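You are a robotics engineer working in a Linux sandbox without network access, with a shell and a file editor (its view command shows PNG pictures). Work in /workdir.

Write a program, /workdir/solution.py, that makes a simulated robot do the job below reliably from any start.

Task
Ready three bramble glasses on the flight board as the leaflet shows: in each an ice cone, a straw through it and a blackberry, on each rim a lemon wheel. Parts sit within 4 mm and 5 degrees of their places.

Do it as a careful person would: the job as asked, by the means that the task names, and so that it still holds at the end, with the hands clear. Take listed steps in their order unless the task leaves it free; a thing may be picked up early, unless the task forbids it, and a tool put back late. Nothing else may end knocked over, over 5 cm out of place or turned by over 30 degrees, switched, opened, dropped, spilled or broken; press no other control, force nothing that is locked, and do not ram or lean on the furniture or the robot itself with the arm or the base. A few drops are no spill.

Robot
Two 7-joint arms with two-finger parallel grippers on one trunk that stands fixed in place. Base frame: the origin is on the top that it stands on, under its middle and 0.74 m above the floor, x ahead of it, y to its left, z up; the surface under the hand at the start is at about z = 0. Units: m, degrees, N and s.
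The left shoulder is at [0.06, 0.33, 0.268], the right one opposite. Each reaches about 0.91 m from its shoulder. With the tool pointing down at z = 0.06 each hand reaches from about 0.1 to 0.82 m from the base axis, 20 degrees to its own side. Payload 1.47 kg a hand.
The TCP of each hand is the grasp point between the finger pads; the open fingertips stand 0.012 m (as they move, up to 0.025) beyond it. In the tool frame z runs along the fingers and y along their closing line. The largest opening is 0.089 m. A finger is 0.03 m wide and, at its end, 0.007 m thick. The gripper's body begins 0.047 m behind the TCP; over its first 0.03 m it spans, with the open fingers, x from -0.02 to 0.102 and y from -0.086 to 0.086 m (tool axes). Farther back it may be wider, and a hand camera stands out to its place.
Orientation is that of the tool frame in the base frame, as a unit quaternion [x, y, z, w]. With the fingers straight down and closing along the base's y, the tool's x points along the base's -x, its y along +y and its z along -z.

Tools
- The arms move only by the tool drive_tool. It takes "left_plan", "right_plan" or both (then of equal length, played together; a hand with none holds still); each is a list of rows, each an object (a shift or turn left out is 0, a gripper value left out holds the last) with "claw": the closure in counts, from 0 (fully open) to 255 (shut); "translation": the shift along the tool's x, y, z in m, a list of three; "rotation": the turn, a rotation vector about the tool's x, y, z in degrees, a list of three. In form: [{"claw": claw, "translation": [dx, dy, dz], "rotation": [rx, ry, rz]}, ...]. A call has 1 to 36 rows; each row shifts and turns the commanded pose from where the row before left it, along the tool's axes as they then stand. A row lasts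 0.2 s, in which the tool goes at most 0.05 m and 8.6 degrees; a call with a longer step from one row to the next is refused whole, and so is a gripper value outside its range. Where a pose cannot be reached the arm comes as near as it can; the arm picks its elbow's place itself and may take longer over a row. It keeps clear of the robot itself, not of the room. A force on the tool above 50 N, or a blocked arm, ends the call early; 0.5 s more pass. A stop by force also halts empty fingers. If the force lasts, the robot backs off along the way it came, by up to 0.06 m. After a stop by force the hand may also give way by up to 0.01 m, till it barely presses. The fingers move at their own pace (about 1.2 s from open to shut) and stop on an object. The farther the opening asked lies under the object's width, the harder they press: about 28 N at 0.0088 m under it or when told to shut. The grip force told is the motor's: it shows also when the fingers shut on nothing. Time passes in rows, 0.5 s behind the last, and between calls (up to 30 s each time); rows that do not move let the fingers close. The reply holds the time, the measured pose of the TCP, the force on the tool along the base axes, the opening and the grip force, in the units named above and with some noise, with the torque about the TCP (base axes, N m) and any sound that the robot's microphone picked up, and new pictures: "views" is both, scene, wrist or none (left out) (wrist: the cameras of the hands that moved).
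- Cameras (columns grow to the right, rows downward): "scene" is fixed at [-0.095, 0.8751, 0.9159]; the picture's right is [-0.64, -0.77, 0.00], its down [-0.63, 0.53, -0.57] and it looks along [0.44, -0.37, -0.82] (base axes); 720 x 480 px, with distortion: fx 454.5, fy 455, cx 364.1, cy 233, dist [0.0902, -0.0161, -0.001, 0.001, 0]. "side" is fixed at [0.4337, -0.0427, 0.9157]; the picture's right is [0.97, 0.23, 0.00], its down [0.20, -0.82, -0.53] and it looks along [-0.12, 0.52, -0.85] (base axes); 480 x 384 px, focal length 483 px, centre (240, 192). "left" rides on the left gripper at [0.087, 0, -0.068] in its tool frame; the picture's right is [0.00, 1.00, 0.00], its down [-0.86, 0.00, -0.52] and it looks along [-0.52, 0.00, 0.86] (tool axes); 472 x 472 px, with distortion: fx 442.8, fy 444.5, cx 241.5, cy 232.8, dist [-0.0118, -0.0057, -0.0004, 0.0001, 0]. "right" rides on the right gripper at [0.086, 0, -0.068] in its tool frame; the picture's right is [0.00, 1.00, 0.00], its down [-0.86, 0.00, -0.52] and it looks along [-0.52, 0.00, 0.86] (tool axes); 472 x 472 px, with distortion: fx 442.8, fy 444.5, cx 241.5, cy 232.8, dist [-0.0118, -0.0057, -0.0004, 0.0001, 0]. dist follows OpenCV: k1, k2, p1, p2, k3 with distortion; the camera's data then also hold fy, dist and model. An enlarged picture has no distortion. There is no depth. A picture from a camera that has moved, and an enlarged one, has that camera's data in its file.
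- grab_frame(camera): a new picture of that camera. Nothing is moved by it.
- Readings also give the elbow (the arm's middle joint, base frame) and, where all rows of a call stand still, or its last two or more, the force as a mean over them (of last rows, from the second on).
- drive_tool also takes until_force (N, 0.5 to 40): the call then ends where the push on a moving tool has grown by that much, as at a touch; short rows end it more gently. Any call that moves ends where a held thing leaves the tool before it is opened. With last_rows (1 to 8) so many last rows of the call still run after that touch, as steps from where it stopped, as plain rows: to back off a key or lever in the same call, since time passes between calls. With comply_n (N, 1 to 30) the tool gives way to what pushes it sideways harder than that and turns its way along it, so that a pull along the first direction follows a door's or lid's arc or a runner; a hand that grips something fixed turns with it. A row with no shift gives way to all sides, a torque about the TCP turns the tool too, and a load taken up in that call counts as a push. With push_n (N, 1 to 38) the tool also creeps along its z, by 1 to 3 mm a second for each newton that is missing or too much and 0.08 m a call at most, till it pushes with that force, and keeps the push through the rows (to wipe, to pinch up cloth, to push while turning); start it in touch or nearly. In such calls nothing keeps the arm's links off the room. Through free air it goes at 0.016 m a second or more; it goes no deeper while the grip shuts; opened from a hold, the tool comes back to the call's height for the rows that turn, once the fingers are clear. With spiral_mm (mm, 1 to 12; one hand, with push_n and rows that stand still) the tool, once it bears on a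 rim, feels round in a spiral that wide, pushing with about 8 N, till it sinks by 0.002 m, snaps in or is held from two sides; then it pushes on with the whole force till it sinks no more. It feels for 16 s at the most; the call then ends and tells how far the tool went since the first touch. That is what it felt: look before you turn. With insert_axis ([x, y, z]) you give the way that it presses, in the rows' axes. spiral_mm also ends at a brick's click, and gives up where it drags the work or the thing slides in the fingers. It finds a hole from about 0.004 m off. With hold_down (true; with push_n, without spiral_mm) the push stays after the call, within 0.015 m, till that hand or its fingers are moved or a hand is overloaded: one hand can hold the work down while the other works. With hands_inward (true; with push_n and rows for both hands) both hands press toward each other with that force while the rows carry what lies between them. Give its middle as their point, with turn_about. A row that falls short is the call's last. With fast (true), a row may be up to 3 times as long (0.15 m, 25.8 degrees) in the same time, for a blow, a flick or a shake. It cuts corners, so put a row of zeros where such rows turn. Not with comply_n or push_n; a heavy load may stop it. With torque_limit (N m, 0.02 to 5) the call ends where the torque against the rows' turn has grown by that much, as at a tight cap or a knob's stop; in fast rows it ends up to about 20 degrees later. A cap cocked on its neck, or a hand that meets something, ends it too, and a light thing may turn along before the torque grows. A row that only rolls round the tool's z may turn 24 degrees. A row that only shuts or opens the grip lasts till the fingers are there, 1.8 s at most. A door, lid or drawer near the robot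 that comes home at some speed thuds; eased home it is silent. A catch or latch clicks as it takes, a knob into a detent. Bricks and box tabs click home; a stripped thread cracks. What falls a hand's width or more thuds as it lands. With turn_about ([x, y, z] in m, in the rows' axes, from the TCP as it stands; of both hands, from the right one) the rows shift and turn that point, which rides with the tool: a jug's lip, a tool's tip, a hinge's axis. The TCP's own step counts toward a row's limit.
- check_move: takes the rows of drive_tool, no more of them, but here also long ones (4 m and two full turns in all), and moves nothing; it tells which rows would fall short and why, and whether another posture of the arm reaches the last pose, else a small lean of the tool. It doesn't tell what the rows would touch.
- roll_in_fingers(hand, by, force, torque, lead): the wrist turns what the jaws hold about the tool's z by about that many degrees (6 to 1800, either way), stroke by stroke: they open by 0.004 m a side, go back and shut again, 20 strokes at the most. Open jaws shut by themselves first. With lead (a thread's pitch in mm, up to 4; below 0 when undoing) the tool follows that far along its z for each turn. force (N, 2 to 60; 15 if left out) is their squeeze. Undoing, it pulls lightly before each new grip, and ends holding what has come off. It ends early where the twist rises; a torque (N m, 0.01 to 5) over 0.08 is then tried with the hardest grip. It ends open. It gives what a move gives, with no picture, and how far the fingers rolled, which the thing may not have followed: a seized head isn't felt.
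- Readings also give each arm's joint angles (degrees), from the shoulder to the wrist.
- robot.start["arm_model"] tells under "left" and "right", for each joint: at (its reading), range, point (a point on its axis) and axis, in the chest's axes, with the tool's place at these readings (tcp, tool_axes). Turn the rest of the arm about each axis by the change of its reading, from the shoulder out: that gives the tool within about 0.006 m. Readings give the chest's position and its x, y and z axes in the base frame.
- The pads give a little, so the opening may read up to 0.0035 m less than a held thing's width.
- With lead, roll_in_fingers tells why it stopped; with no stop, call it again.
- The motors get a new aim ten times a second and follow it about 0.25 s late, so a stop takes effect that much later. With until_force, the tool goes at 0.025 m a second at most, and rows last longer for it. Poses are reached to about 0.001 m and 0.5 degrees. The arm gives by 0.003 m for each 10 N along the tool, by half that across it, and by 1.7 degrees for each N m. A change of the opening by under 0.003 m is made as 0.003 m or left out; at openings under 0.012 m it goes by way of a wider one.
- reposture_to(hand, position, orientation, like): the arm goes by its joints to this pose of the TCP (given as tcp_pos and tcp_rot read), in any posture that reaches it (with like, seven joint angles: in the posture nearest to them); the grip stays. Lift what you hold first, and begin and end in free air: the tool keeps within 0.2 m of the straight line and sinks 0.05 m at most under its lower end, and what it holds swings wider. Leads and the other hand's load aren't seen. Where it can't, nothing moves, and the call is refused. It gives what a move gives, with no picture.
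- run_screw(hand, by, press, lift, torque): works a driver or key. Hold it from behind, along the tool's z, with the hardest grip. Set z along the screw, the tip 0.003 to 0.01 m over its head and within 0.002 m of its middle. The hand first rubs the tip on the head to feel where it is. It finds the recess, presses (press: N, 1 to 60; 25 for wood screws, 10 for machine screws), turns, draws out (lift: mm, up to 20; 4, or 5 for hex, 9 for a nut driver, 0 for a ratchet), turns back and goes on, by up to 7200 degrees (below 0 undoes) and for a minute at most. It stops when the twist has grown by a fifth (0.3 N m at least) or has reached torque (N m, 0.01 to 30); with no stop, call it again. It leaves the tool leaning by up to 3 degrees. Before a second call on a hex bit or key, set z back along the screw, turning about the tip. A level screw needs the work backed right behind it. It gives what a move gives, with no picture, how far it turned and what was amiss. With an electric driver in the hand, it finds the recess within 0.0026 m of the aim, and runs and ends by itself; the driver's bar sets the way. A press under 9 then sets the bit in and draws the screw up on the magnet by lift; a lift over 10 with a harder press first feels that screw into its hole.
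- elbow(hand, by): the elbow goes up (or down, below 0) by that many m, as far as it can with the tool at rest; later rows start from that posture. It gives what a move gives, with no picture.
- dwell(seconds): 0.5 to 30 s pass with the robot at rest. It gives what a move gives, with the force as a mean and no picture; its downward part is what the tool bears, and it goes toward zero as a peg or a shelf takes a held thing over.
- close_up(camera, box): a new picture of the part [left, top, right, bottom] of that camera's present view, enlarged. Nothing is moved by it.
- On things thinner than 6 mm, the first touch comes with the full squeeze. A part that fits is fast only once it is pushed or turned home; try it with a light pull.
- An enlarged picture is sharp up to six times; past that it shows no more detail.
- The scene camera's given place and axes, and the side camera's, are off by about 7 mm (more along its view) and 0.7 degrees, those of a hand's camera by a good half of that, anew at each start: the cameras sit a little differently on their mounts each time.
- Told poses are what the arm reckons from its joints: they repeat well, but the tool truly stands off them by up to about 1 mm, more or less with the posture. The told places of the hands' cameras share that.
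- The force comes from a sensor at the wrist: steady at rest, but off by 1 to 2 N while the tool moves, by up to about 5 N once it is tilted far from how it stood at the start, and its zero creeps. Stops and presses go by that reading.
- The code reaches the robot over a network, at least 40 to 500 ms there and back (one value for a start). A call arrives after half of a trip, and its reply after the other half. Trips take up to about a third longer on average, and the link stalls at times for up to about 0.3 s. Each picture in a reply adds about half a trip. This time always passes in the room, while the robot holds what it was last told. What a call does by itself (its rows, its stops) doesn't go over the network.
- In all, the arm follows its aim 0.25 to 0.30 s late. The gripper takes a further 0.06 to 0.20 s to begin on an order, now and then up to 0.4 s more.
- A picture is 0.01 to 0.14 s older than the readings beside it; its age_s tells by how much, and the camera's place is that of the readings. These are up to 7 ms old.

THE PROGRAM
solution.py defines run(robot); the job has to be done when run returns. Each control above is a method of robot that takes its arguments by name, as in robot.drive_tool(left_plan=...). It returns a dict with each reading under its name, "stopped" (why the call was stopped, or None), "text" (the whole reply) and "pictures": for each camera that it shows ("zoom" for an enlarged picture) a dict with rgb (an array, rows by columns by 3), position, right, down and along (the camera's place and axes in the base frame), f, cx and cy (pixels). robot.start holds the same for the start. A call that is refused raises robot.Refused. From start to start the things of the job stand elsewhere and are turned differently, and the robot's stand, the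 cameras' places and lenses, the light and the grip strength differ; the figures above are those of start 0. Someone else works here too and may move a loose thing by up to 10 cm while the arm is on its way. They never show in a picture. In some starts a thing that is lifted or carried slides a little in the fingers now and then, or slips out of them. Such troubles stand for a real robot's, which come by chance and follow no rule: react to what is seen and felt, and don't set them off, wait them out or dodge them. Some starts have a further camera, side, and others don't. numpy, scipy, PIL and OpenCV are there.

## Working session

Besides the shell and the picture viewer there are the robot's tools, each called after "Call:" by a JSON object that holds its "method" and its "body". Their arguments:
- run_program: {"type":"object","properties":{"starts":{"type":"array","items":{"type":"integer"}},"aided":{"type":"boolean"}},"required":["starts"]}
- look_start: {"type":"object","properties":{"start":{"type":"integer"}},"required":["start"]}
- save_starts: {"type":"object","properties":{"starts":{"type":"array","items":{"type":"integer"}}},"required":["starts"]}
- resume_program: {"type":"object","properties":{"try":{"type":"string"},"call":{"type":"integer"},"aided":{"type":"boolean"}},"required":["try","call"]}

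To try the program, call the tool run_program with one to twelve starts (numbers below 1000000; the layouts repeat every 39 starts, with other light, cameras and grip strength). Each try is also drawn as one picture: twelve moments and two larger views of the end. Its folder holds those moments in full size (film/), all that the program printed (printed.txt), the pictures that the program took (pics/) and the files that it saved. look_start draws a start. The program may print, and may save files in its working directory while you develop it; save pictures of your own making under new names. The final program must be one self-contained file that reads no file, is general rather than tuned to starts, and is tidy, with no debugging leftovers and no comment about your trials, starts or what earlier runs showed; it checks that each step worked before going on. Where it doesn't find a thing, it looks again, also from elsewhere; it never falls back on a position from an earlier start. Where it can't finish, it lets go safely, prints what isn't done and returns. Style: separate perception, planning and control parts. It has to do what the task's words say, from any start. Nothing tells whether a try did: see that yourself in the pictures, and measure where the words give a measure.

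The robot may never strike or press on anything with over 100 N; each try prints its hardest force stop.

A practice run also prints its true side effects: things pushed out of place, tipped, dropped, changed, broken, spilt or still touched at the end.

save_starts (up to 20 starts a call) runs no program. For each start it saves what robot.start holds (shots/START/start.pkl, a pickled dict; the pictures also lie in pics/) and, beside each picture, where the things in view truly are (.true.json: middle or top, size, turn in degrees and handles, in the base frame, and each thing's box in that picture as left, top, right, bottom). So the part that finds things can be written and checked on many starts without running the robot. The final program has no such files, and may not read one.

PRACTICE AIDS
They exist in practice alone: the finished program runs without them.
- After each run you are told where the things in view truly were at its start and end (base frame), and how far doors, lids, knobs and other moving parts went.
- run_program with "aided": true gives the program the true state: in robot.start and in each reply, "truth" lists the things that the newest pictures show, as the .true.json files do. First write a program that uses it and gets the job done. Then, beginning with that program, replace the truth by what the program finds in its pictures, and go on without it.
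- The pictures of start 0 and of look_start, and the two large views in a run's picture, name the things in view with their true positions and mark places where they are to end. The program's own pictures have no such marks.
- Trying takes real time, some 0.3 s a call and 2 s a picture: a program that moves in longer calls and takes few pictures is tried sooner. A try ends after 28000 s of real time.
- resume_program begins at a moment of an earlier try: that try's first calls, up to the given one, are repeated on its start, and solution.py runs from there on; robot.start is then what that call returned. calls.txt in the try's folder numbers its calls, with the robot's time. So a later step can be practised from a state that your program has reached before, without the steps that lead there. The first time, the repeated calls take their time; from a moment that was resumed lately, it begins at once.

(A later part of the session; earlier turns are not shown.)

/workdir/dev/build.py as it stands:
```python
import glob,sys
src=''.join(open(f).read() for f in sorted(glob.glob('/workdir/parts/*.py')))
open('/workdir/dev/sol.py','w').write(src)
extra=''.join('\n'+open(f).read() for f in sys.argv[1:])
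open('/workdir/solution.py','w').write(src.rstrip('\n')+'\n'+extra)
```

```bash
cd /workdir && ls && ls dev && md5sum solution.py dev/final_083.py && wc -l parts/* && cat parts/40_control.py
```

```text
dev
parts
parts_bak_049
parts_bak_053
parts_bak_054
parts_bak_057
parts_bak_060
parts_bak_066
parts_bak_072
parts_bak_074
parts_bak_079
parts_bak_081
pics
runs
shots
solution.py
start0
base.py
berrytest.py
berrytest2.py
build.py
cam.py
carve.py
data.py
debug.py
drop.py
ed.py
exp1.py
exp10.py
exp11.py
exp12.py
exp13.py
exp14.py
exp15.py
exp2.py
exp3.py
exp4.py
exp4h.py
exp5.py
exp6.py
exp7.py
exp8.py
exp9.py
feas.py
fell.py
final_083.py
fit2.py
fitself.py
job_aided.py
kin.py
kin0.py
l.sh
lay.py
lytest.py
m_a.jpg
m_b.jpg
meas.py
mont.py
mounts.pkl
o1.txt
o2.txt
off.npy
only.py
ov.py
p1.txt
p2.txt
plantest.py
probe.py
room.py
s.sh
selfdata.pkl
slip.py
sol.py
st.py
state.py
summ.py
t.py
t34.py
t35.py
t36.py
t37.py
t38.py
t39.py
t40.py
t41.py
t42.py
t43.py
t44.py
t45.py
t46.py
t47.py
t48.py
t49.py
t50.py
t51.py
t52.py
t53.py
t54.py
t55.py
t56.py
t57.py
t58.py
t59.py
t60.py
tb2.py
tb3.py
tb4.py
tbare.py
tberry.py
tcal.py
tcalx.py
tchain.py
tcone.py
tdrift.py
terr.py
tfacet.py
tfall.py
tfit.py
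theld.py
tip.py
tlead.py
tmid.py
trel.py
true_matches.pkl
true_mounts.pkl
tsearch.py
tshow.py
tstock.py
tsurvey.py
ttrue.py
tvar.py
v.jpg
v.png
f57dfac9def4c5065e4a75f6191a90b3  solution.py
314496a33d5a8ffa9be3da268f87e4cb  dev/final_083.py
    75 parts/00_head.py
   133 parts/10_geometry.py
   137 parts/20_view.py
   133 parts/22_search.py
   269 parts/23_fit.py
   155 parts/24_find.py
   130 parts/25_fallen.py
   126 parts/26_scene.py
   367 parts/30_planning.py
   229 parts/35_handling.py
   318 parts/40_control.py
   782 parts/50_job.py
  2854 total
# ======================================================================================
# Control: one arm with its gripper and camera
# ======================================================================================

class Setback(Exception):
    """A step did not go as planned."""


class NoWay(Setback):
    """The arm cannot get to the work."""

    def __init__(self):
        super().__init__("the arm finds no way there")


class Refusal(Setback):
    """The robot has refused a call; nothing has moved."""


class Dropped(Setback):
    """The held part has left the fingers."""

    def __init__(self):
        super().__init__("a part has slipped out of the fingers")


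class Missing(Setback):
    """A thing is not where it was believed to be."""

    def __init__(self, kind, part=None):
        super().__init__(f"a {kind.name} was not found")
        self.kind, self.part = kind, part


class Rig:
    """The robot and its newest readings."""

    def __init__(self, robot):
        self.robot, self.reply = robot, robot.start

    def call(self, control, **arguments):
        try:
            reply = getattr(self.robot, control)(**arguments)
        except self.robot.Refused as refusal:
            raise Refusal(f"{control} was refused: {refusal}") from None
        self.reply = {**self.reply, **reply}
        if "left the tool" in (reply.get("stopped") or ""):
            raise Dropped
        return reply


class Hand:
    MAX_ROWS, ROW_TIME = 36, 0.2

    def __init__(self, rig, side):
        self.rig, self.side = rig, side
        self.camera = Camera()

    def reading(self, name):
        return np.array(self.rig.reply[f"{self.side}_{name}"], float)

    @property
    def pos(self):
        return self.reading("tcp_pos")

    @property
    def rot(self):
        return Rotation.from_quat(self.reading("tcp_rot")).as_matrix()

    @property
    def pose(self):
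        return Pose(self.pos, self.rot)

    @property
    def posture(self):
        return np.radians(self.reading("joint angles"))

    @property
    def opening(self):
        return float(self.reading("opening"))

    @property
    def squeeze(self):
        return float(self.reading("finger_force"))

    def drive(self, rows, **options):
        """Plays the rows; returns why they were stopped, or None."""
        for first in range(0, len(rows), self.MAX_ROWS):
            plan = {f"{self.side}_plan": rows[first:first + self.MAX_ROWS]}
            stopped = self.rig.call("drive_tool", **plan, **options)["stopped"]
            if stopped:
                return stopped
        return None

    def rows_through(self, poses, speed):
        """Rows along straight lines through the poses, easing in and out of each."""
        rows, pos, rot = [], self.pos, self.rot
        for goal, goal_rot in poses:
            shift, turn = goal - pos, rotvec_of(rot.T @ goal_rot)
            count = int(np.ceil(max(np.linalg.norm(shift) / (speed * self.ROW_TIME), np.linalg.norm(turn) / 0.13, 1)))
            shares = np.r_[0.5, np.ones(count - 1), 0.5] if count > 1 else np.ones(1)
            for share in shares / shares.sum():
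                rows.append({"translation": (share * shift @ rot).tolist(),
                             "rotation": np.degrees(share * turn).tolist()})
                rot = rot @ matrix_of(share * turn)
            pos = goal
        return rows

    def move_through(self, poses, speed=0.15):
        stopped = self.drive(self.rows_through(poses, speed))
        if stopped:
            raise Setback(f"the {self.side} hand was stopped: {stopped}")

    def move(self, pos, rot=None, speed=0.15):
        self.move_through([(pos, self.rot if rot is None else rot)], speed)

    def settle_at(self, pos, rot, speed=0.1):
        """Moves, and trims what is left of the error."""
        for _ in range(3):
            self.move(pos, rot, speed)
            if np.linalg.norm(self.pos - pos) < 0.0003 and np.linalg.norm(rotvec_of(self.rot.T @ rot)) < 0.002:
                return
        if np.linalg.norm(self.pos - pos) > 0.002:
            raise Setback(f"the {self.side} hand does not reach its aim")

    def tip_error(self, pos, rot):
        """How far the fingertips are from where they would be with the tool at this pose."""
        return self.pos - pos + fingertip_reach(self.opening) * (self.rot - rot)[:, 2]

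    def settle_finely(self, pos, rot, direction):
        """The joints come to rest only at steps, which are about a millimetre at the tool.

        This tries one such rest after the other, till the error along the direction is small."""
        rng = np.random.default_rng(0)
        for count in range(20):
            error = self.tip_error(pos, rot)
            if abs(error @ direction) < 0.0001 + 0.00001 * count and np.linalg.norm(error) < 0.0009:
                return
            aside, roll = np.cross(direction, rng.uniform(-0.0005, 0.0005, 3)), rot_z(rng.uniform(-0.01, 0.01))
            self.move(pos + aside, rot @ roll, 0.02)

    def settle_to_pinch(self, pos, rot):
        """The fingers' first stroke after a move may shake the joints into another rest, so it is made beforehand."""
        opening = self.opening
        for count in range(1, 7):
            self.settle_finely(pos, rot, rot[:, 1])
            rest = self.pose
            self.set_opening(opening + 0.004 * (count % 2))
            if np.linalg.norm(self.tip_error(rest.pos, rest.rot)) < 0.00025:
                return

    def feel_toward(self, pos, force, speed=0.02):
        """Moves till the push on the tool has grown by `force`; tells whether it has."""
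        return bool(self.drive(self.rows_through([(pos, self.rot)], speed), until_force=force))

    def bearing_side(self, depth):
        """Presses the load lightly on what it has touched, about `depth` under the TCP, and lifts it clear again.

        Returns the level direction in which the point of touch lies."""
        pos, force, moment = self.pos, self.reading("wrist_force"), self.reading("moment")
        self.move(pos - 0.0015 * UP, speed=0.01)
        force, moment = self.reading("wrist_force") - force, self.reading("moment") - moment
        self.move(pos + 0.002 * UP, speed=0.02)
        return unit(np.cross(UP, moment + depth * np.cross(UP, force)) + 1e-9)

    @staticmethod
    def claw(opening):
        return float(255 * (1 - np.clip(opening / FULL_OPENING, 0, 1)))

    def mean_squeeze(self):
        """One reading is too noisy to tell a light grip from a mere touch."""
        readings = [self.squeeze]
        for _ in range(5):
            self.rig.call("dwell", seconds=0.5)
            readings.append(self.squeeze)
        return np.mean(readings)

    def holds(self, grip):
        """Whether the fingers squeeze something of the right width."""
        return (grip.holds[0] < self.opening < grip.holds[1] + 0.001
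                and (self.squeeze > grip.squeeze or self.mean_squeeze() > grip.squeeze / 2))

    def set_opening(self, opening):
        self.drive([{"claw": self.claw(opening)}])
        return self.opening

    def close_on(self, asks, enough):
        """Asks for one opening after the other till the squeeze is enough, so that soft parts are not dented."""
        for count, ask in enumerate(asks):
            if count:
                self.set_opening(max(ask + 0.006, 0.013))   # small changes of the opening are not carried out
            self.set_opening(ask)
            if self.squeeze >= enough:
                return

    def close_gently(self, narrowest, widest, enough):
        """Closes on a soft part whose width lies between these two.

        The jaws come to rest only at steps a millimetre apart, and press hard on a thing that is a whole step wider.
        So each try goes to a step just under the last opening that was too wide; where none lies, the jaws are
        turned round in mid-stroke, which shifts the steps."""
        step, wide, too_wide, squeeze = 0.001, widest + 0.013, widest, 0.0
        for _ in range(60):
            rests = np.array([self.set_opening(wide - less) for less in (0.001, 0.005, 0.009, 0.004)])
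            phase = np.angle(np.exp(2j * np.pi * rests / step).mean()) / (2 * np.pi)
            aim = step * (np.floor(too_wide / step - 0.2 - phase) + phase)
            if aim > too_wide - (0.75 - 0.25 * squeeze / enough) * step:
                self.set_opening(aim + 0.35 * step)
                too_wide, squeeze = aim, self.mean_squeeze()
                if squeeze >= enough or aim < narrowest:
                    return
            self.drive([{"claw": self.claw(wide - 0.01 * (k % 2 == 0)), "translation": [0, 0, 0.0002 * (-1) ** k]}
                        for k in range(6)])

    def reposture(self, posture):
        origins, axes = link_frames(self.side, posture)
        reply = self.rig.call("reposture_to", hand=self.side, position=origins[6].tolist(),
                              orientation=Rotation.from_matrix(axes[6]).as_quat().tolist(),
                              like=np.degrees(posture_to_ask(self.side, posture)).tolist())
        if reply["stopped"]:
            raise Setback(f"the {self.side} arm was stopped: {reply['stopped']}")

    def can_reach(self, poses):
        rows = self.rows_through(poses, 0.2)[:self.MAX_ROWS]
        return "fall short" not in self.rig.call("check_move", **{f"{self.side}_plan": rows})["text"]

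    def view(self):
        picture = self.rig.call("grab_frame", camera=self.side)["pictures"][self.side]
        return View(self.camera, picture, self.pose, self.opening)


class Arm:
    """Takes a hand from stand to stand, clear of everything that the scene knows of."""
    STRAYED = 0.15      # a joint that is farther than this from what was asked

    def __init__(self, hand, other, scene):
        self.hand, self.other, self.scene = hand, other, scene

    def space(self, without=(), other_posture=None):
        other_posture = self.other.posture if other_posture is None else other_posture
        centres, radii = arm_balls(self.other.side, other_posture[None], hand_balls(self.other.opening))
        return Space(self.hand.side, self.scene.room, self.scene.posts(without), np.c_[centres[0], radii])

    def travel(self, stands, load=None):
        """Goes to the first of the stands that there is a way to, and returns it. `load` is the held Part."""
        hand, space, balls = self.hand, self.space([load]), hand_balls(self.hand.opening)
        if load:
            balls = np.vstack([balls, Part(load.kind, hand.pose.inverse() @ load.pose).balls()])
        for stand in stands:
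            upright = hand.rot.T @ UP
            level = load and load.kind is not BERRY and (stand.rot @ upright)[2] > np.cos(LEANING)
            with suppress(Refusal):
                if self.reach(stand.posture, space, balls, upright if level else None) and self.can_work(stand, space):
                    return stand
        raise NoWay

    def reach(self, goal, space, balls, upright):
        """Goes to the posture, if there is a route. Where the robot strays from that, the rest is planned anew."""
        hand = self.hand
        for _ in range(3):
            route = plan_route(space, hand.posture, goal, balls, upright)
            if route is None:
                break
            steps = [q for a, b in zip([hand.posture] + route, route) for q in hops(hand.side, a, b)]
            for posture in steps:
                self.hop(posture, space, balls)
                if posture is steps[-1]:
                    return True
                if np.abs(hand.posture - posture).max() > self.STRAYED:
                    break
        return False

    def hop(self, posture, space, balls):
        """A short move by the joints. Close to its own body the robot takes it only as rows, where it picks the
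        elbow's way itself; so that way is foreseen and checked."""
        hand = self.hand
        try:
            hand.reposture(posture)
        except Refusal:
            origins, axes = link_frames(hand.side, np.linspace(hand.posture, posture, 4)[1:])
            poses = list(zip(origins[:, 6], axes[:, 6]))
            path = follow_through(hand.side, hand.posture, poses)
            clear = space.gap(path[3:], balls).min() > 0 and np.abs(path[-1] - posture).max() < 0.2
            if not clear or not hand.can_reach(poses):
                raise
            hand.move_through(poses)

    def can_work(self, stand, space):
        """Whether the arm can go along the stand's path from the posture that it has really taken."""
        hand, poses = self.hand, [(place, stand.rot) for place in stand.path]
        if len(poses) < 2:
            return True
        path = follow_through(hand.side, hand.posture, poses)
        return space.gap(path, hand_balls(hand.opening), links_only=True).min() > -0.012 and hand.can_reach(poses)

    def go_to_best(self, stands, opening=None, without=(), load=None):
        balls = hand_balls(opening or self.hand.opening)
        return self.travel(best_stands(self.space(without), stands, balls, self.hand.posture), load)

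    @cached_property
    def parking(self):
        """Stands out of the other arm's way, the best first."""
        places = [part.pos for part in self.scene.stock] + 3 * [station.seat for station in self.scene.stations]
        busy = [place for place in places if level_distance(place, SHOULDER[self.other.side]) < 0.75]
        return plan_parking(self.space(), self.hand.posture, busy or [(0.3, 0.0), (0.3, -0.3)])

    def park(self):
        self.travel(self.parking)

    def look_at(self, point, distances, slants=(0.0, 0.25, 0.5), toward=None, unlike=None):
        """A view of the point, if possible from the bearing `toward`, and from another side than the view `unlike`."""
        turns = np.radians(np.arange(0.0, 360, 30))
        if unlike:
            turns = turns[np.cos(turns - bearing(unlike.tool.rot[:, 0])) < 0.3]
        self.go_to_best(look_stands(np.asarray(point, float), distances, slants, turns, toward))
        return self.hand.view()
```

```bash
cd /workdir && python3 dev/build.py && md5sum solution.py && cat parts/50_job.py
```

```text
314496a33d5a8ffa9be3da268f87e4cb  solution.py
# ======================================================================================
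# The job: getting to know the table
# ======================================================================================

TABLE = ((-0.05, -0.55), (0.68, 1.08))      # corners of the stretch that is searched
LEAST_BOARD_SCORE = 0.6


class Scout:
    """Looks round with the hand camera and keeps the scene up to date."""

    def __init__(self, arm):
        self.arm, self.hand, self.scene, self.room = arm, arm.hand, arm.scene, arm.scene.room
        self.oriented = False       # whether the camera's errors are known

    def survey(self):
        scene, camera = self.scene, self.hand.camera
        views = self.find_wall() + self.sweep()
        learn_wood(camera, views)
        self.room.measure(views)
        scene.set_board(Part(BOARD, self.find_board(views, Grid(*TABLE, 0.004), LEAST_BOARD_SCORE)))
        glasses = [Part(GLASS, standing(place))
                   for score, place in search(GLASS, views, Grid(*TABLE), GLASS.stock_height, 0.005)[:3] if score > 0.3]
        round_board = self.look_round_board()
        self.calibrate(views + round_board, glasses)
        for kind in KINDS:
            guesses = find_standing(kind, views, Grid(*TABLE), self.room)
            self.take_stock(kind, [part.pos for part in guesses])
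        self.bound_clutter()
        for glass in scene.stocked(GLASS)[:1]:
            close = self.look_twice(at_height(glass.pos, GLASS_HEIGHT), 0.2)
            self.calibrate(views + round_board + close, scene.stocked(GLASS))

    def calibrate(self, views, glasses):
        calibrate(self.hand.camera, views, [self.scene.board] + glasses, self.scene.hiding)
        self.scene.surveyed, self.oriented = self.scene.board.pose, True

    def bound_clutter(self):
        """Where the job's things are laid out, nothing else stands."""
        scene = self.scene
        places = [part.pos for part in scene.stock if part.upright] + [station.seat for station in scene.stations]
        self.room.clutter_y = min(self.room.clutter_y, *(place[1] - 0.06 for place in places))

    def orient(self):
        """Gets to know this camera by what the other one has found, unless it is known already."""
        if self.oriented:
            return
        scene, views = self.scene, self.look_round_board()
        views += self.look_twice(at_height(scene.board.pos, RIM_HEIGHT), 0.24)
        if not views:
            raise NoWay
        learn_wood(self.hand.camera, views)
        board, glasses = scene.board.pose, scene.placed(GLASS)
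        before = [glass.pos for glass in glasses]
        self.calibrate(views, glasses)
        if glasses:     # they hide too much of the board, so it is reckoned from them
            shift = np.mean([glass.pos for glass in glasses], 0) - np.mean(before, 0)
            scene.surveyed = scene.board.pose = board.shifted(shift)

    def find_wall(self):
        """Looks to the left, farther and farther, till the table is seen to end."""
        centres, radii = arm_balls(self.hand.side, self.hand.posture[None], hand_balls(self.hand.opening))
        self.room.wall_y = max(self.room.wall_y, (centres[0, :, 1] + radii).max() + 0.015)
        views = []
        for _ in range(4):
            before = self.room.wall_y
            views.append(self.arm.look_at((0.3, min(before + 0.12, 0.9), 0), (0.55, 0.6), (0.55, 0.7)))
            learn_wood(self.hand.camera, views)
            self.room.measure(views)
            if self.room.wall_y < before + 0.03:
                break
        return views

    def spots(self, pitch):
        """Places all over the stretch of table where the job's things may be, in the order of a sweep."""
        xs = np.linspace(0.18, 0.42, round(0.24 / pitch) + 1)
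        ys = self.room.wall_y - 0.16 - np.arange(0, 0.73, pitch)
        return [np.array([x, y, 0.0]) for row, y in enumerate(ys) for x in xs[::(-1) ** row]]

    def sweep(self, distance=0.48):
        views = []
        for spot in self.spots(0.24):
            with suppress(Setback):
                views.append(self.arm.look_at(spot, (distance, distance + 0.06)))
        return views

    def find_board(self, views, grid, least_score):
        for distance in (0.42, 0.54, None):
            score, pose = search_board(views, grid) if views else (0, None)
            if score > least_score:
                return pose
            if distance:
                views = self.sweep(distance)
        raise Missing(BOARD)

    def find_board_again(self):
        """Looks near where the board was. What stands on it by now hides much of it."""
        board = self.scene.board
        views = self.look_twice(board.pos, 0.5)
        nearby = Grid(board.pos[:2] - 0.32, board.pos[:2] + 0.32, 0.004)
        found = self.find_board(views, nearby, 0.55 * LEAST_BOARD_SCORE)
        found = standing(found.pos, board.pose.yaw + wrap(found.yaw - board.pose.yaw, np.pi))
        views += self.look_twice(found.pos, 0.4)
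        fit = fit_standing(Part(BOARD, found), [view.among(self.scene.hiding(board)) for view in views], 0.005)
        if not fit.confirms(BOARD):
            raise Missing(BOARD)
        self.scene.see_board(fit.pose)

    def look_round_board(self):
        """Views of the board from several sides and heights."""
        middle = (self.scene.board.pos + self.scene.stations[-1].seat) / 2
        outward, views = bearing(middle - SHOULDER[self.hand.side]), []
        for turn, height, lean in ((-110, 0.22, 0), (0, 0.22, 0), (110, 0.22, 0), (45, 0.14, -20), (-45, 0.3, -20)):
            stands = [Stand(tool_axes(outward + np.radians(turn + off), np.radians(lean)),
                            [middle + (height + up) * UP], cost=abs(off) / 30 + 10 * up)
                      for off in (0, -20, 20, -40, 40) for up in (0, 0.05, 0.1)]
            with suppress(Setback):
                self.arm.go_to_best(stands)
                views.append(self.hand.view())
        return views

    def look_twice(self, spot, distance, slants=(0.3, 0.15, 0.5), sides=(None, None)):
        """Views of the spot from two sides, or as many as the arm can get."""
        views = []
        for side in sides:
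            with suppress(Setback):
                views.append(self.arm.look_at(spot, distance * np.array([1, 1.2, 1.45]), slants, side, *views))
        return views

    def take_stock(self, kind, guesses, fallen=False):
        """Finds the parts of this kind that are not on the board, looking at the guessed places first.

        What does not show plainly from two sides is looked at again, and counts only if nothing better turns up."""
        scene, sure, doubtful, visited = self.scene, [], [], []
        wanted, spots = len(scene.stations) - len(scene.placed(kind)), guesses + self.spots(0.18)

        def new(place, parts=(), places=()):
            others = [part.pos for part in parts] + list(places)
            return all(level_distance(place, other) > APART[kind] for other in others)

        while spots and len(sure) < wanted:
            spot = spots.pop(0)
            if not new(spot, sure, visited):
                continue
            visited.append(spot)
            views = self.look_twice(at_height(spot, kind.stock_height), 0.33, (0.3, 0.15, 0.5, 0.7, 0.9))
            around = spot[:2] - 0.2, spot[:2] + 0.2
            for part in find_loose(kind, views, Grid(*around), self.room):
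                if not new(part.pos, sure + scene.placed(kind)):
                    continue
                if plain_in_all(part, views):
                    sure.append(part)
                elif new(part.pos, places=scene.empty_places):
                    doubtful.insert(0, part)
                    spots.insert(0, part.pos)
            if fallen and views and len(sure) < wanted:
                for part in find_fallen(kind, views, Grid(*around, 0.004), self.room):
                    if len(sure) < wanted and new(part.pos, sure + scene.placed(kind)) and self.examine(part):
                        (sure if new(part.pos, sure, scene.empty_places) else doubtful).insert(0, part)
        for part in doubtful:
            sure += [part] * new(part.pos, sure)
        scene.stock = [part for part in scene.stock if part.kind is not kind] + sure[:wanted]

    def examine(self, part):
        """Measures a fallen part from close by; tells whether it is really there."""
        slants, sides = (0.45, 0.3, 0.15), (None, None)
        if part.kind is WHEEL and not part.lying:
            slants, sides = (0.8, 0.6, 0.45), part.pose.yaw + np.array([1, -1]) * np.pi / 2
        views = self.look_twice(part.pos, 0.17 + 0.8 * part.kind.height, slants, sides)
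        if len(views) < 2:
            return False
        fit = fit_fallen(part, [view.among(self.scene.hiding(part)) for view in views])
        part.pose = with_slot(fit.pose, views) if part.kind is WHEEL else fit.pose
        return fit.shown > 0.5 and fit.quality > least_fallen_quality(part)

    def inspect(self, station, kinds):
        """Measures these parts of the station from two sides, and from farther off if one does not show.

        Heights are counted from the glass's rim. Returns the parts that were not seen."""
        scene, glass = self.scene, station.parts[GLASS]
        unseen = [station.parts[kind] for kind in kinds]
        side = scene.yaw + kinds[-1].bearing
        sides = (side - 1.1, side + 1.1) if kinds[-1].offset else (None, None)
        for distance, slants in ((0.22, (0.45, 0.3, 0.6)), (0.28, (0.3, 0.15, 0.7))):
            views = self.look_twice(at_height(station.seat, 0.11), distance, slants, sides)

            def measured(fit_of, part):
                return fit_of(part, [view.among(scene.hiding(part)) for view in views], 0.003)

            board = measured(fit_standing, scene.board) if GLASS in kinds else None
            if board and board.confirms(BOARD):
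                scene.see_board(board.pose)
            rim = measured(fit_freely, glass)
            if not rim.confirms(GLASS):
                continue
            level = 0.0 if glass in unseen else GLASS.final_height - rim.pose.pos[2]
            glass.pose = rim.pose.shifted(level * UP)
            for part in list(unseen):
                fit = rim if part is glass else measured(fit_freely, part)
                if fit.confirms(part.kind):
                    part.pose = fit.pose.shifted(level * UP)
                    unseen.remove(part)
            if not unseen:
                break
        return unseen


# ======================================================================================
# The job: taking a part and putting it in its place
# ======================================================================================

class Handler:
    """Takes parts up and puts them down, looking and feeling at each stage."""

    def __init__(self, arm):
        self.arm, self.hand, self.scene = arm, arm.hand, arm.scene
        self.load = None        # the held part
        self.held = None        # its pose in the tool frame
        self.grip = None        # how it is held
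        self.origin = None      # its pose before it was taken
        self.skews = []         # how far sideways of the jaws' middle the camera has seen gripped cones

    def hover(self, tool, height):
        self.hand.settle_at(tool.pos + height * UP, tool.rot)

    def sight(self, part, spread, view):
        """Measures where a resting part stands; tells whether the view has shown it.

        A flat line of sight tells little of the distance, so a small change of that is not believed."""
        slant = view.slant(part.pose.apply(part.kind.height / 2 * UP))
        if part.kind is GLASS and slant > STEEP_ENOUGH:
            return False
        others = self.scene.hiding(part) + ([self.load] if self.load else [])
        fit = fit_standing(part, [view.among(others)], spread)
        if fit.refutes(part.kind):
            raise Missing(part.kind, part)
        if not fit.confirms(part.kind):
            return False
        if part is self.scene.board:
            self.scene.see_board(fit.pose)
        else:
            shift, toward = fit.pose.pos - part.pos, heading(bearing(view.eye().pos - part.pos))
            doubt = ramp(slant, 0.7, 0.95) * (part.kind is not STRAW and np.linalg.norm(shift) < 0.007)
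            part.pose = fit.pose.shifted(-doubt * (shift @ toward) * toward)
        return True

    def sight_load(self, view):
        """Measures how the held part sits in the fingers now."""
        load = self.load
        load.pose = view.tool @ self.held
        fit = fit_held(load, view.among(self.scene.hiding(load)))
        if fit.confirms(load.kind):
            load.pose, self.held = fit.pose, view.tool.inverse() @ fit.pose
        elif not self.hand.holds(self.grip):
            raise Dropped

    def close(self, grip):
        """Closes the fingers; tells whether they hold something of the right width."""
        if grip.asks:
            self.hand.close_on(grip.asks, grip.squeeze)
        else:
            self.hand.close_gently(*grip.holds, grip.squeeze)
        return self.hand.holds(grip)

    def approach(self, part, stands):
        """Brings the open fingers round the part from the first stand that can be reached; returns that grasp.

        For a lying part they feel for the ground, and come back by as much as they will lengthen in closing."""
        hand, grip = self.hand, grip_of(part)
        hand.set_opening(grip.wide)
        grasp, seen = self.arm.travel(stands).note, part.lying
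        for rise in grip.rises:
            self.hover(part.pose @ grasp, rise)
            seen |= self.sight(part, 0.0015 if seen else 0.003, hand.view())
        if not seen:
            raise Missing(part.kind, part)
        tool = part.pose @ grasp
        self.hover(tool, grip.rises[-1])
        growth = (fingertip_reach(grip.wide) - fingertip_reach(np.mean(grip.holds))) * tool.rot[2, 2]
        if hand.feel_toward(tool.pos - 0.002 * UP * (part.lying and part.kind is STRAW), 3):
            if hand.pos[2] > tool.pos[2] + (0.01 if part.lying else 0.004):
                raise Missing(part.kind, part)
            hand.move(hand.pos + (0.0005 + growth) * UP, speed=0.02)
        return grasp

    def feel_flats(self, cone, space):
        """A cone's flats do not show in pictures, but the jaws close farthest where they lie on two of them."""
        hand, grip, turns, widths = self.hand, GRIPS[CONE], [], []
        grasp = self.approach(cone, plan_feel(cone, space, hand.posture))
        for turn in (np.arange(6) - 2.5) / 6 * CONE_FLAT:
            tool = Pose(cone.pos, rot_z(turn) @ cone.pose.rot) @ grasp
            hand.move(tool.pos, tool.rot)
            if not self.close(grip):
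                raise Missing(CONE, cone)
            turns.append(turn + rotvec_of(hand.rot @ tool.rot.T)[2])
            widths.append(hand.opening + 2 * CONE_TAPER * (hand.pos[2] - tool.pos[2]))
< truncated lines 298-479 >
...=========================
# The job: its steps, their checks, and what is done after a setback
# ======================================================================================

CLOSE_ENOUGH = {GLASS: 0.0045, CONE: 0.002, STRAW: 0.0035, WHEEL: 0.003, BERRY: 0.002}


class Worker:
    """One arm, with its ways to look and to handle."""

    def __init__(self, hand, other, scene):
        self.hand, self.arm = hand, Arm(hand, other, scene)
        self.scout, self.handler = Scout(self.arm), Handler(self.arm)

    def effort(self, part, target, obstacles, other):
        """How hard it would be to bring the part to its target past these obstacles, with the other worker parked."""
        space = self.arm.space(other_posture=other.arm.parking[0].posture)
        options = plan_pick(part, target, *(replace(space, posts=posts) for posts in obstacles), self.hand.posture)
        return options[0].cost + 10 * part.baffled.count(self.hand.side) if options else np.inf


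class Job:
    ATTEMPTS = 12               # at one step, its checks included
    EASY, CHANGE = 2.5, 1.0     # efforts: of a step that is not worth a change of arms, and of such a change

    def __init__(self, robot):
        rig, self.scene = Rig(robot), Scene()
        left, right = Hand(rig, "left"), Hand(rig, "right")
        self.workers = Worker(left, right, self.scene), Worker(right, left, self.scene)
        self.worker, self.idle = self.workers       # one is at work, the other is parked
        self.attempts = Counter()

    def run(self):
        self.idle.arm.park()
        self.worker.scout.survey()
        self.scene.direction = min((0.0, np.pi), key=self.garnish_effort)
        self.work()
        self.review()
        self.work()

    def garnish_effort(self, direction):
        """How hard the garnish would be to place with the leaflet's long axis in this direction.

        A wheel counts double: only a tight fit of the arm makes it hard, while a berry may just drop farther."""
        scene = self.scene
        total, yaw = 0.0, scene.board.pose.yaw + direction
        for kind, station in product((WHEEL, BERRY), scene.stations):
            part = self.choose(kind, station)
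            if part is None:
                continue
            built = [Part(k, Target(k, s.seat, yaw).poses()[0]).posts() for s in scene.stations
                     for k in KINDS[:KINDS.index(kind)] if s is not station or k not in (GLASS, CONE)]
            posts = np.vstack(built + [p.posts() for p in scene.stocked(WHEEL) + scene.stocked(BERRY) if p is not part])
            effort = self.least_effort(part, Target(kind, station.seat, yaw), (posts, posts))
            total += min(30, effort * (2 if kind is WHEEL else 1))
        return total

    def least_effort(self, part, target, obstacles):
        pairs = self.workers, self.workers[::-1]
        return min(worker.effort(part, target, obstacles, other) for worker, other in pairs)

    def choose(self, kind, station):
        """The nearest part in stock; one that has fallen or is hard to get at waits till the last."""
        return min(self.scene.stocked(kind), default=None,
                   key=lambda part: (len(part.baffled) // 2, not part.upright, level_distance(part.pos, station.seat)))

    def next_step(self):
        return next(((kind, station) for kind, station in product(KINDS, self.scene.stations)
                     if station.awaits(kind) and self.attempts[kind, station] < self.ATTEMPTS), None)

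    def work(self):
        """Always works at the first step, in the leaflet's order, that has not been seen to be done."""
        for kind, station in iter(self.next_step, None):
            self.attempts[kind, station] += 1
            part = station.parts.get(kind) or self.choose(kind, station)
            try:
                if part is None:
                    self.search(kind, [])
                    self.attempts[kind, station] += 0 if self.scene.stocked(kind) else self.ATTEMPTS // 2
                elif kind in station.parts and self.check(part, station):
                    part.checked = True
                elif self.attempts[kind, station] < self.ATTEMPTS:
                    self.bring(part, station)
            except Setback as setback:
                self.recover(setback, part, station)

    def employ(self, worker):
        """Gives the work to this arm and parks the other one; takes it back if this one cannot see the board."""
        if worker is not self.worker:
            self.worker.arm.park()
            self.worker, self.idle = self.idle, self.worker
        try:
            worker.scout.orient()
        except NoWay:
            self.employ(self.idle)
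            raise

    def assign(self, part, target, obstacles):
        """Gives the work to the arm that has it easiest; tells whether one of them can do it at all."""
        effort = self.worker.effort(part, target, obstacles, self.idle)
        if effort > self.EASY and self.idle.effort(part, target, obstacles, self.worker) + self.CHANGE < effort:
            self.employ(self.idle)
            return True
        return effort < np.inf

    def bring(self, part, station):
        """Takes the part to its place; or to a clearing, if it needs a new grip before it can go there."""
        target, obstacles = self.scene.target(part.kind, station), self.scene.obstacles(part, station)
        troubles = len(part.baffled) + part.misses * (part.kind is BERRY)
        direct = (part.kind is STRAW or not part.lying) and troubles % 4 < 2
        if direct and self.assign(part, target, obstacles):
            self.worker.handler.take(part, target, obstacles)
            stand = self.worker.handler.put(station)
            if part.kind is GLASS:
                self.true_glass(station, stand)
        elif direct and part.kind is STRAW:
            raise NoWay
        else:
            self.relocate(part, target, obstacles)

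    def relocate(self, part, target, obstacles):
        """Stands the part on a clearing; a long part that cannot be stood up is laid there."""
        spots, passing = self.scene.clearing(part), (obstacles[0], self.scene.posts([part]))
        if part.kind is STRAW:
            spots = self.lying_spots(part, target, obstacles)
        elif part.kind in (GLASS, CONE) and part.lying and self.least_effort(part, spots, passing) == np.inf:
            spots = self.lying_spots(part, spots, passing)
        if not self.assign(part, spots, passing):
            raise NoWay
        self.worker.handler.take(part, spots, passing)
        self.worker.handler.set_down(spots)
        part.baffled, part.misses = [], 0
        if part.kind is WHEEL:      # it may have rolled
            self.worker.scout.examine(part)

    def lying_spots(self, part, target, obstacles):
        """Where the part could be laid such that a new grip can bring it to the target."""
        return Spots(part.kind, [pose for pose in self.scene.clearing(part, lying=True).poses
                                 if self.least_effort(Part(part.kind, pose), target, obstacles) < 3 * self.EASY])

    def check(self, part, station):
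        """Measures a placed part and does its fine work; tells whether it can stay where it is."""
        kind = part.kind
        if part in self.worker.scout.inspect(station, [CONE, kind] if kind in (STRAW, BERRY) else [kind]):
            raise Missing(kind, part)
        if kind is BERRY:
            self.let_berry_down(station)
            return True
        shift, angle = self.scene.misfit(part, station)
        allowed = CLOSE_ENOUGH[kind] + 0.0002 * max(self.attempts[kind, station] - 2, 0)
        good = np.linalg.norm(shift) < allowed and angle < 1.4 * ANGLE_TOLERANCE
        if good and kind is STRAW and BERRY not in station.parts:
            self.true_cone(station)
        return good

    def true_glass(self, station, stand):
        """A glass has a few millimetres of play in its seat, and all that is put in it would share its error."""
        for _ in range(3):
            unseen = self.worker.scout.inspect(station, [GLASS])
            error, tilt = self.scene.misfit(station.parts[GLASS], station)
            if unseen or tilt > ANGLE_TOLERANCE / 2 or not 0.001 < np.linalg.norm(error[:2]) < CLOSE_ENOUGH[GLASS]:
                return
            stand = self.worker.handler.shift_glass(-0.8 * at_height(error, 0), stand)

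    def true_cone(self, station):
        """A berry's height hangs on the cone's place, to a fraction of a millimetre."""
        for _ in range(4):
            error = at_height(self.scene.misfit(station.parts[CONE], station)[0], 0)
            if abs(error @ heading(self.scene.yaw + BERRY.bearing)) < 0.0005 and np.linalg.norm(error) < 0.0012:
                return
            self.worker.handler.shift_cone(station, bearing(-error), np.linalg.norm(error))
            self.worker.scout.inspect(station, [STRAW, CONE])

    def let_berry_down(self, station):
        """Draws the cone away from a berry that sits too high; by a pair of flats that is clear of the lemon wheel.

        A berry cannot be raised again, so the first and least exact draw stops short."""
        turn, pinch = CONE_FLAT, None
        for _ in range(8):
            excess = self.scene.misfit(station.parts[BERRY], station)[0][2]
            if excess < CLOSE_ENOUGH[BERRY]:
                return
            sink = min(0.8 * excess, excess - 0.001) if pinch else excess - 0.0045
            try:
                pinch = self.worker.handler.shift_cone(station, self.scene.yaw + BERRY.bearing + np.pi + turn,
                                                       sink / WEDGE_RATIO / np.cos(turn), pinch)
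            except NoWay:
                if turn > CONE_FLAT:
                    raise
                turn, pinch = 2 * CONE_FLAT, None
                continue
            if station.parts[BERRY] in self.worker.scout.inspect(station, [CONE, BERRY]):
                return

    def recover(self, setback, part, station):
        """Deals with a setback, and with those that come up in doing so."""
        for _ in range(4):
            try:
                self.free_hand(isinstance(setback, Dropped))
                if isinstance(setback, NoWay) and part:
                    self.try_otherwise(part)
                elif isinstance(setback, Missing) and setback.part is not part:
                    self.find_station_again(station)
                elif isinstance(setback, (Missing, Dropped)) and part:
                    self.find_again(part, isinstance(setback, Missing))
                elif part:
                    part.misses += 1
                return
            except Setback as latest:
                setback = latest
        if self.worker.handler.load:
            raise setback

    def free_hand(self, dropped):
        handler, hand = self.worker.handler, self.worker.hand
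        if handler.load and not dropped:
            handler.put_back()
            return
        if handler.load:
            handler.load.pose = hand.pose @ handler.held
        handler.let_go(max(hand.opening + 0.01 * (dropped or hand.squeeze > 0.3), 0.016), 0.03)

    def try_otherwise(self, part):
        """After an arm has found no way: the other arm is to try, and a lying straw by its other end."""
        part.baffled.append(self.worker.hand.side)
        if part.kind is STRAW and part.lying:
            part.pose = Pose(part.pos, part.pose.rot @ rot_x(np.pi))
        elif part in self.scene.placed():
            self.employ(self.idle)

    def find_station_again(self, station):
        """What was to receive a part is not where it was: it may have been pushed, or the board may have been moved."""
        scout, kinds = self.worker.scout, [kind for kind in (GLASS, CONE) if kind in station.parts]
        if kinds and not scout.inspect(station, kinds):
            return
        scout.find_board_again()
        for part in scout.inspect(station, kinds) if kinds else []:
            self.scene.forget(part)

    def find_again(self, part, missed):
        """Looks for a part where it was last believed to be, and back along the way it was carried."""
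        origin = self.worker.handler.origin
        guesses = [part.pos]
        if part in self.scene.stock:
            self.scene.empty_places.append(part.pos)
        elif origin:
            guesses += [origin.pos, (origin.pos + part.pos) / 2]
        self.scene.forget(part)
        self.search(part.kind, guesses)
        for found in self.scene.stocked(part.kind):
            if level_distance(found.pos, part.pos) < 0.005:
                found.misses = part.misses + missed

    def search(self, kind, guesses):
        """Takes stock anew, first with the arm that overlooks the job's side of the table."""
        for worker in self.workers:
            self.employ(worker)
            worker.scout.take_stock(kind, guesses + [part.pos for part in self.scene.stocked(kind)], fallen=True)
            worker.scout.bound_clutter()
            if self.scene.stocked(kind):
                return

    def review(self):
        """Looks at each finished glass once more, in case later work has disturbed it."""
        for station in self.scene.stations:
            kinds = [kind for kind in (CONE, STRAW, WHEEL) if kind in station.parts]
            unseen = self.worker.scout.inspect(station, kinds) if kinds else []
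            for part in (station.parts[kind] for kind in kinds):
                part.checked &= part not in unseen and self.within_tolerance(part, station)

    def within_tolerance(self, part, station):
        shift, angle = self.scene.misfit(part, station)
        return np.linalg.norm(shift) < TOLERANCE and (part.kind is BERRY or angle < 1.4 * ANGLE_TOLERANCE)

    def withdraw(self):
        """Lets go of what is still held, and takes the hand away."""
        with suppress(Setback):
            if self.worker.handler.load:
                self.worker.handler.abandon()
        with suppress(Setback):
            self.worker.arm.park()

    def undone(self):
        """What is not done, in words."""
        if not self.scene.stations:
            return ["everything"]
        lines = []
        for (number, station), kind in product(enumerate(self.scene.stations, 1), KINDS):
            part = station.parts.get(kind)
            if part is None:
                lines.append(f"the {kind.name} of seat {number} is missing")
            elif not part.checked or not self.within_tolerance(part, station):
                lines.append(f"the {kind.name} of seat {number} is not seen to be in its place")
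        return lines


def run(robot):
    job = Job(robot)
    try:
        job.run()
    except Exception as error:      # whatever it is, the hand must not be left holding something
        print(f"Stopped early: {error}.")
    job.withdraw()
    undone = job.undone()
    print(f"Not done: {'; '.join(undone)}." if undone else "All three glasses are ready.")
```

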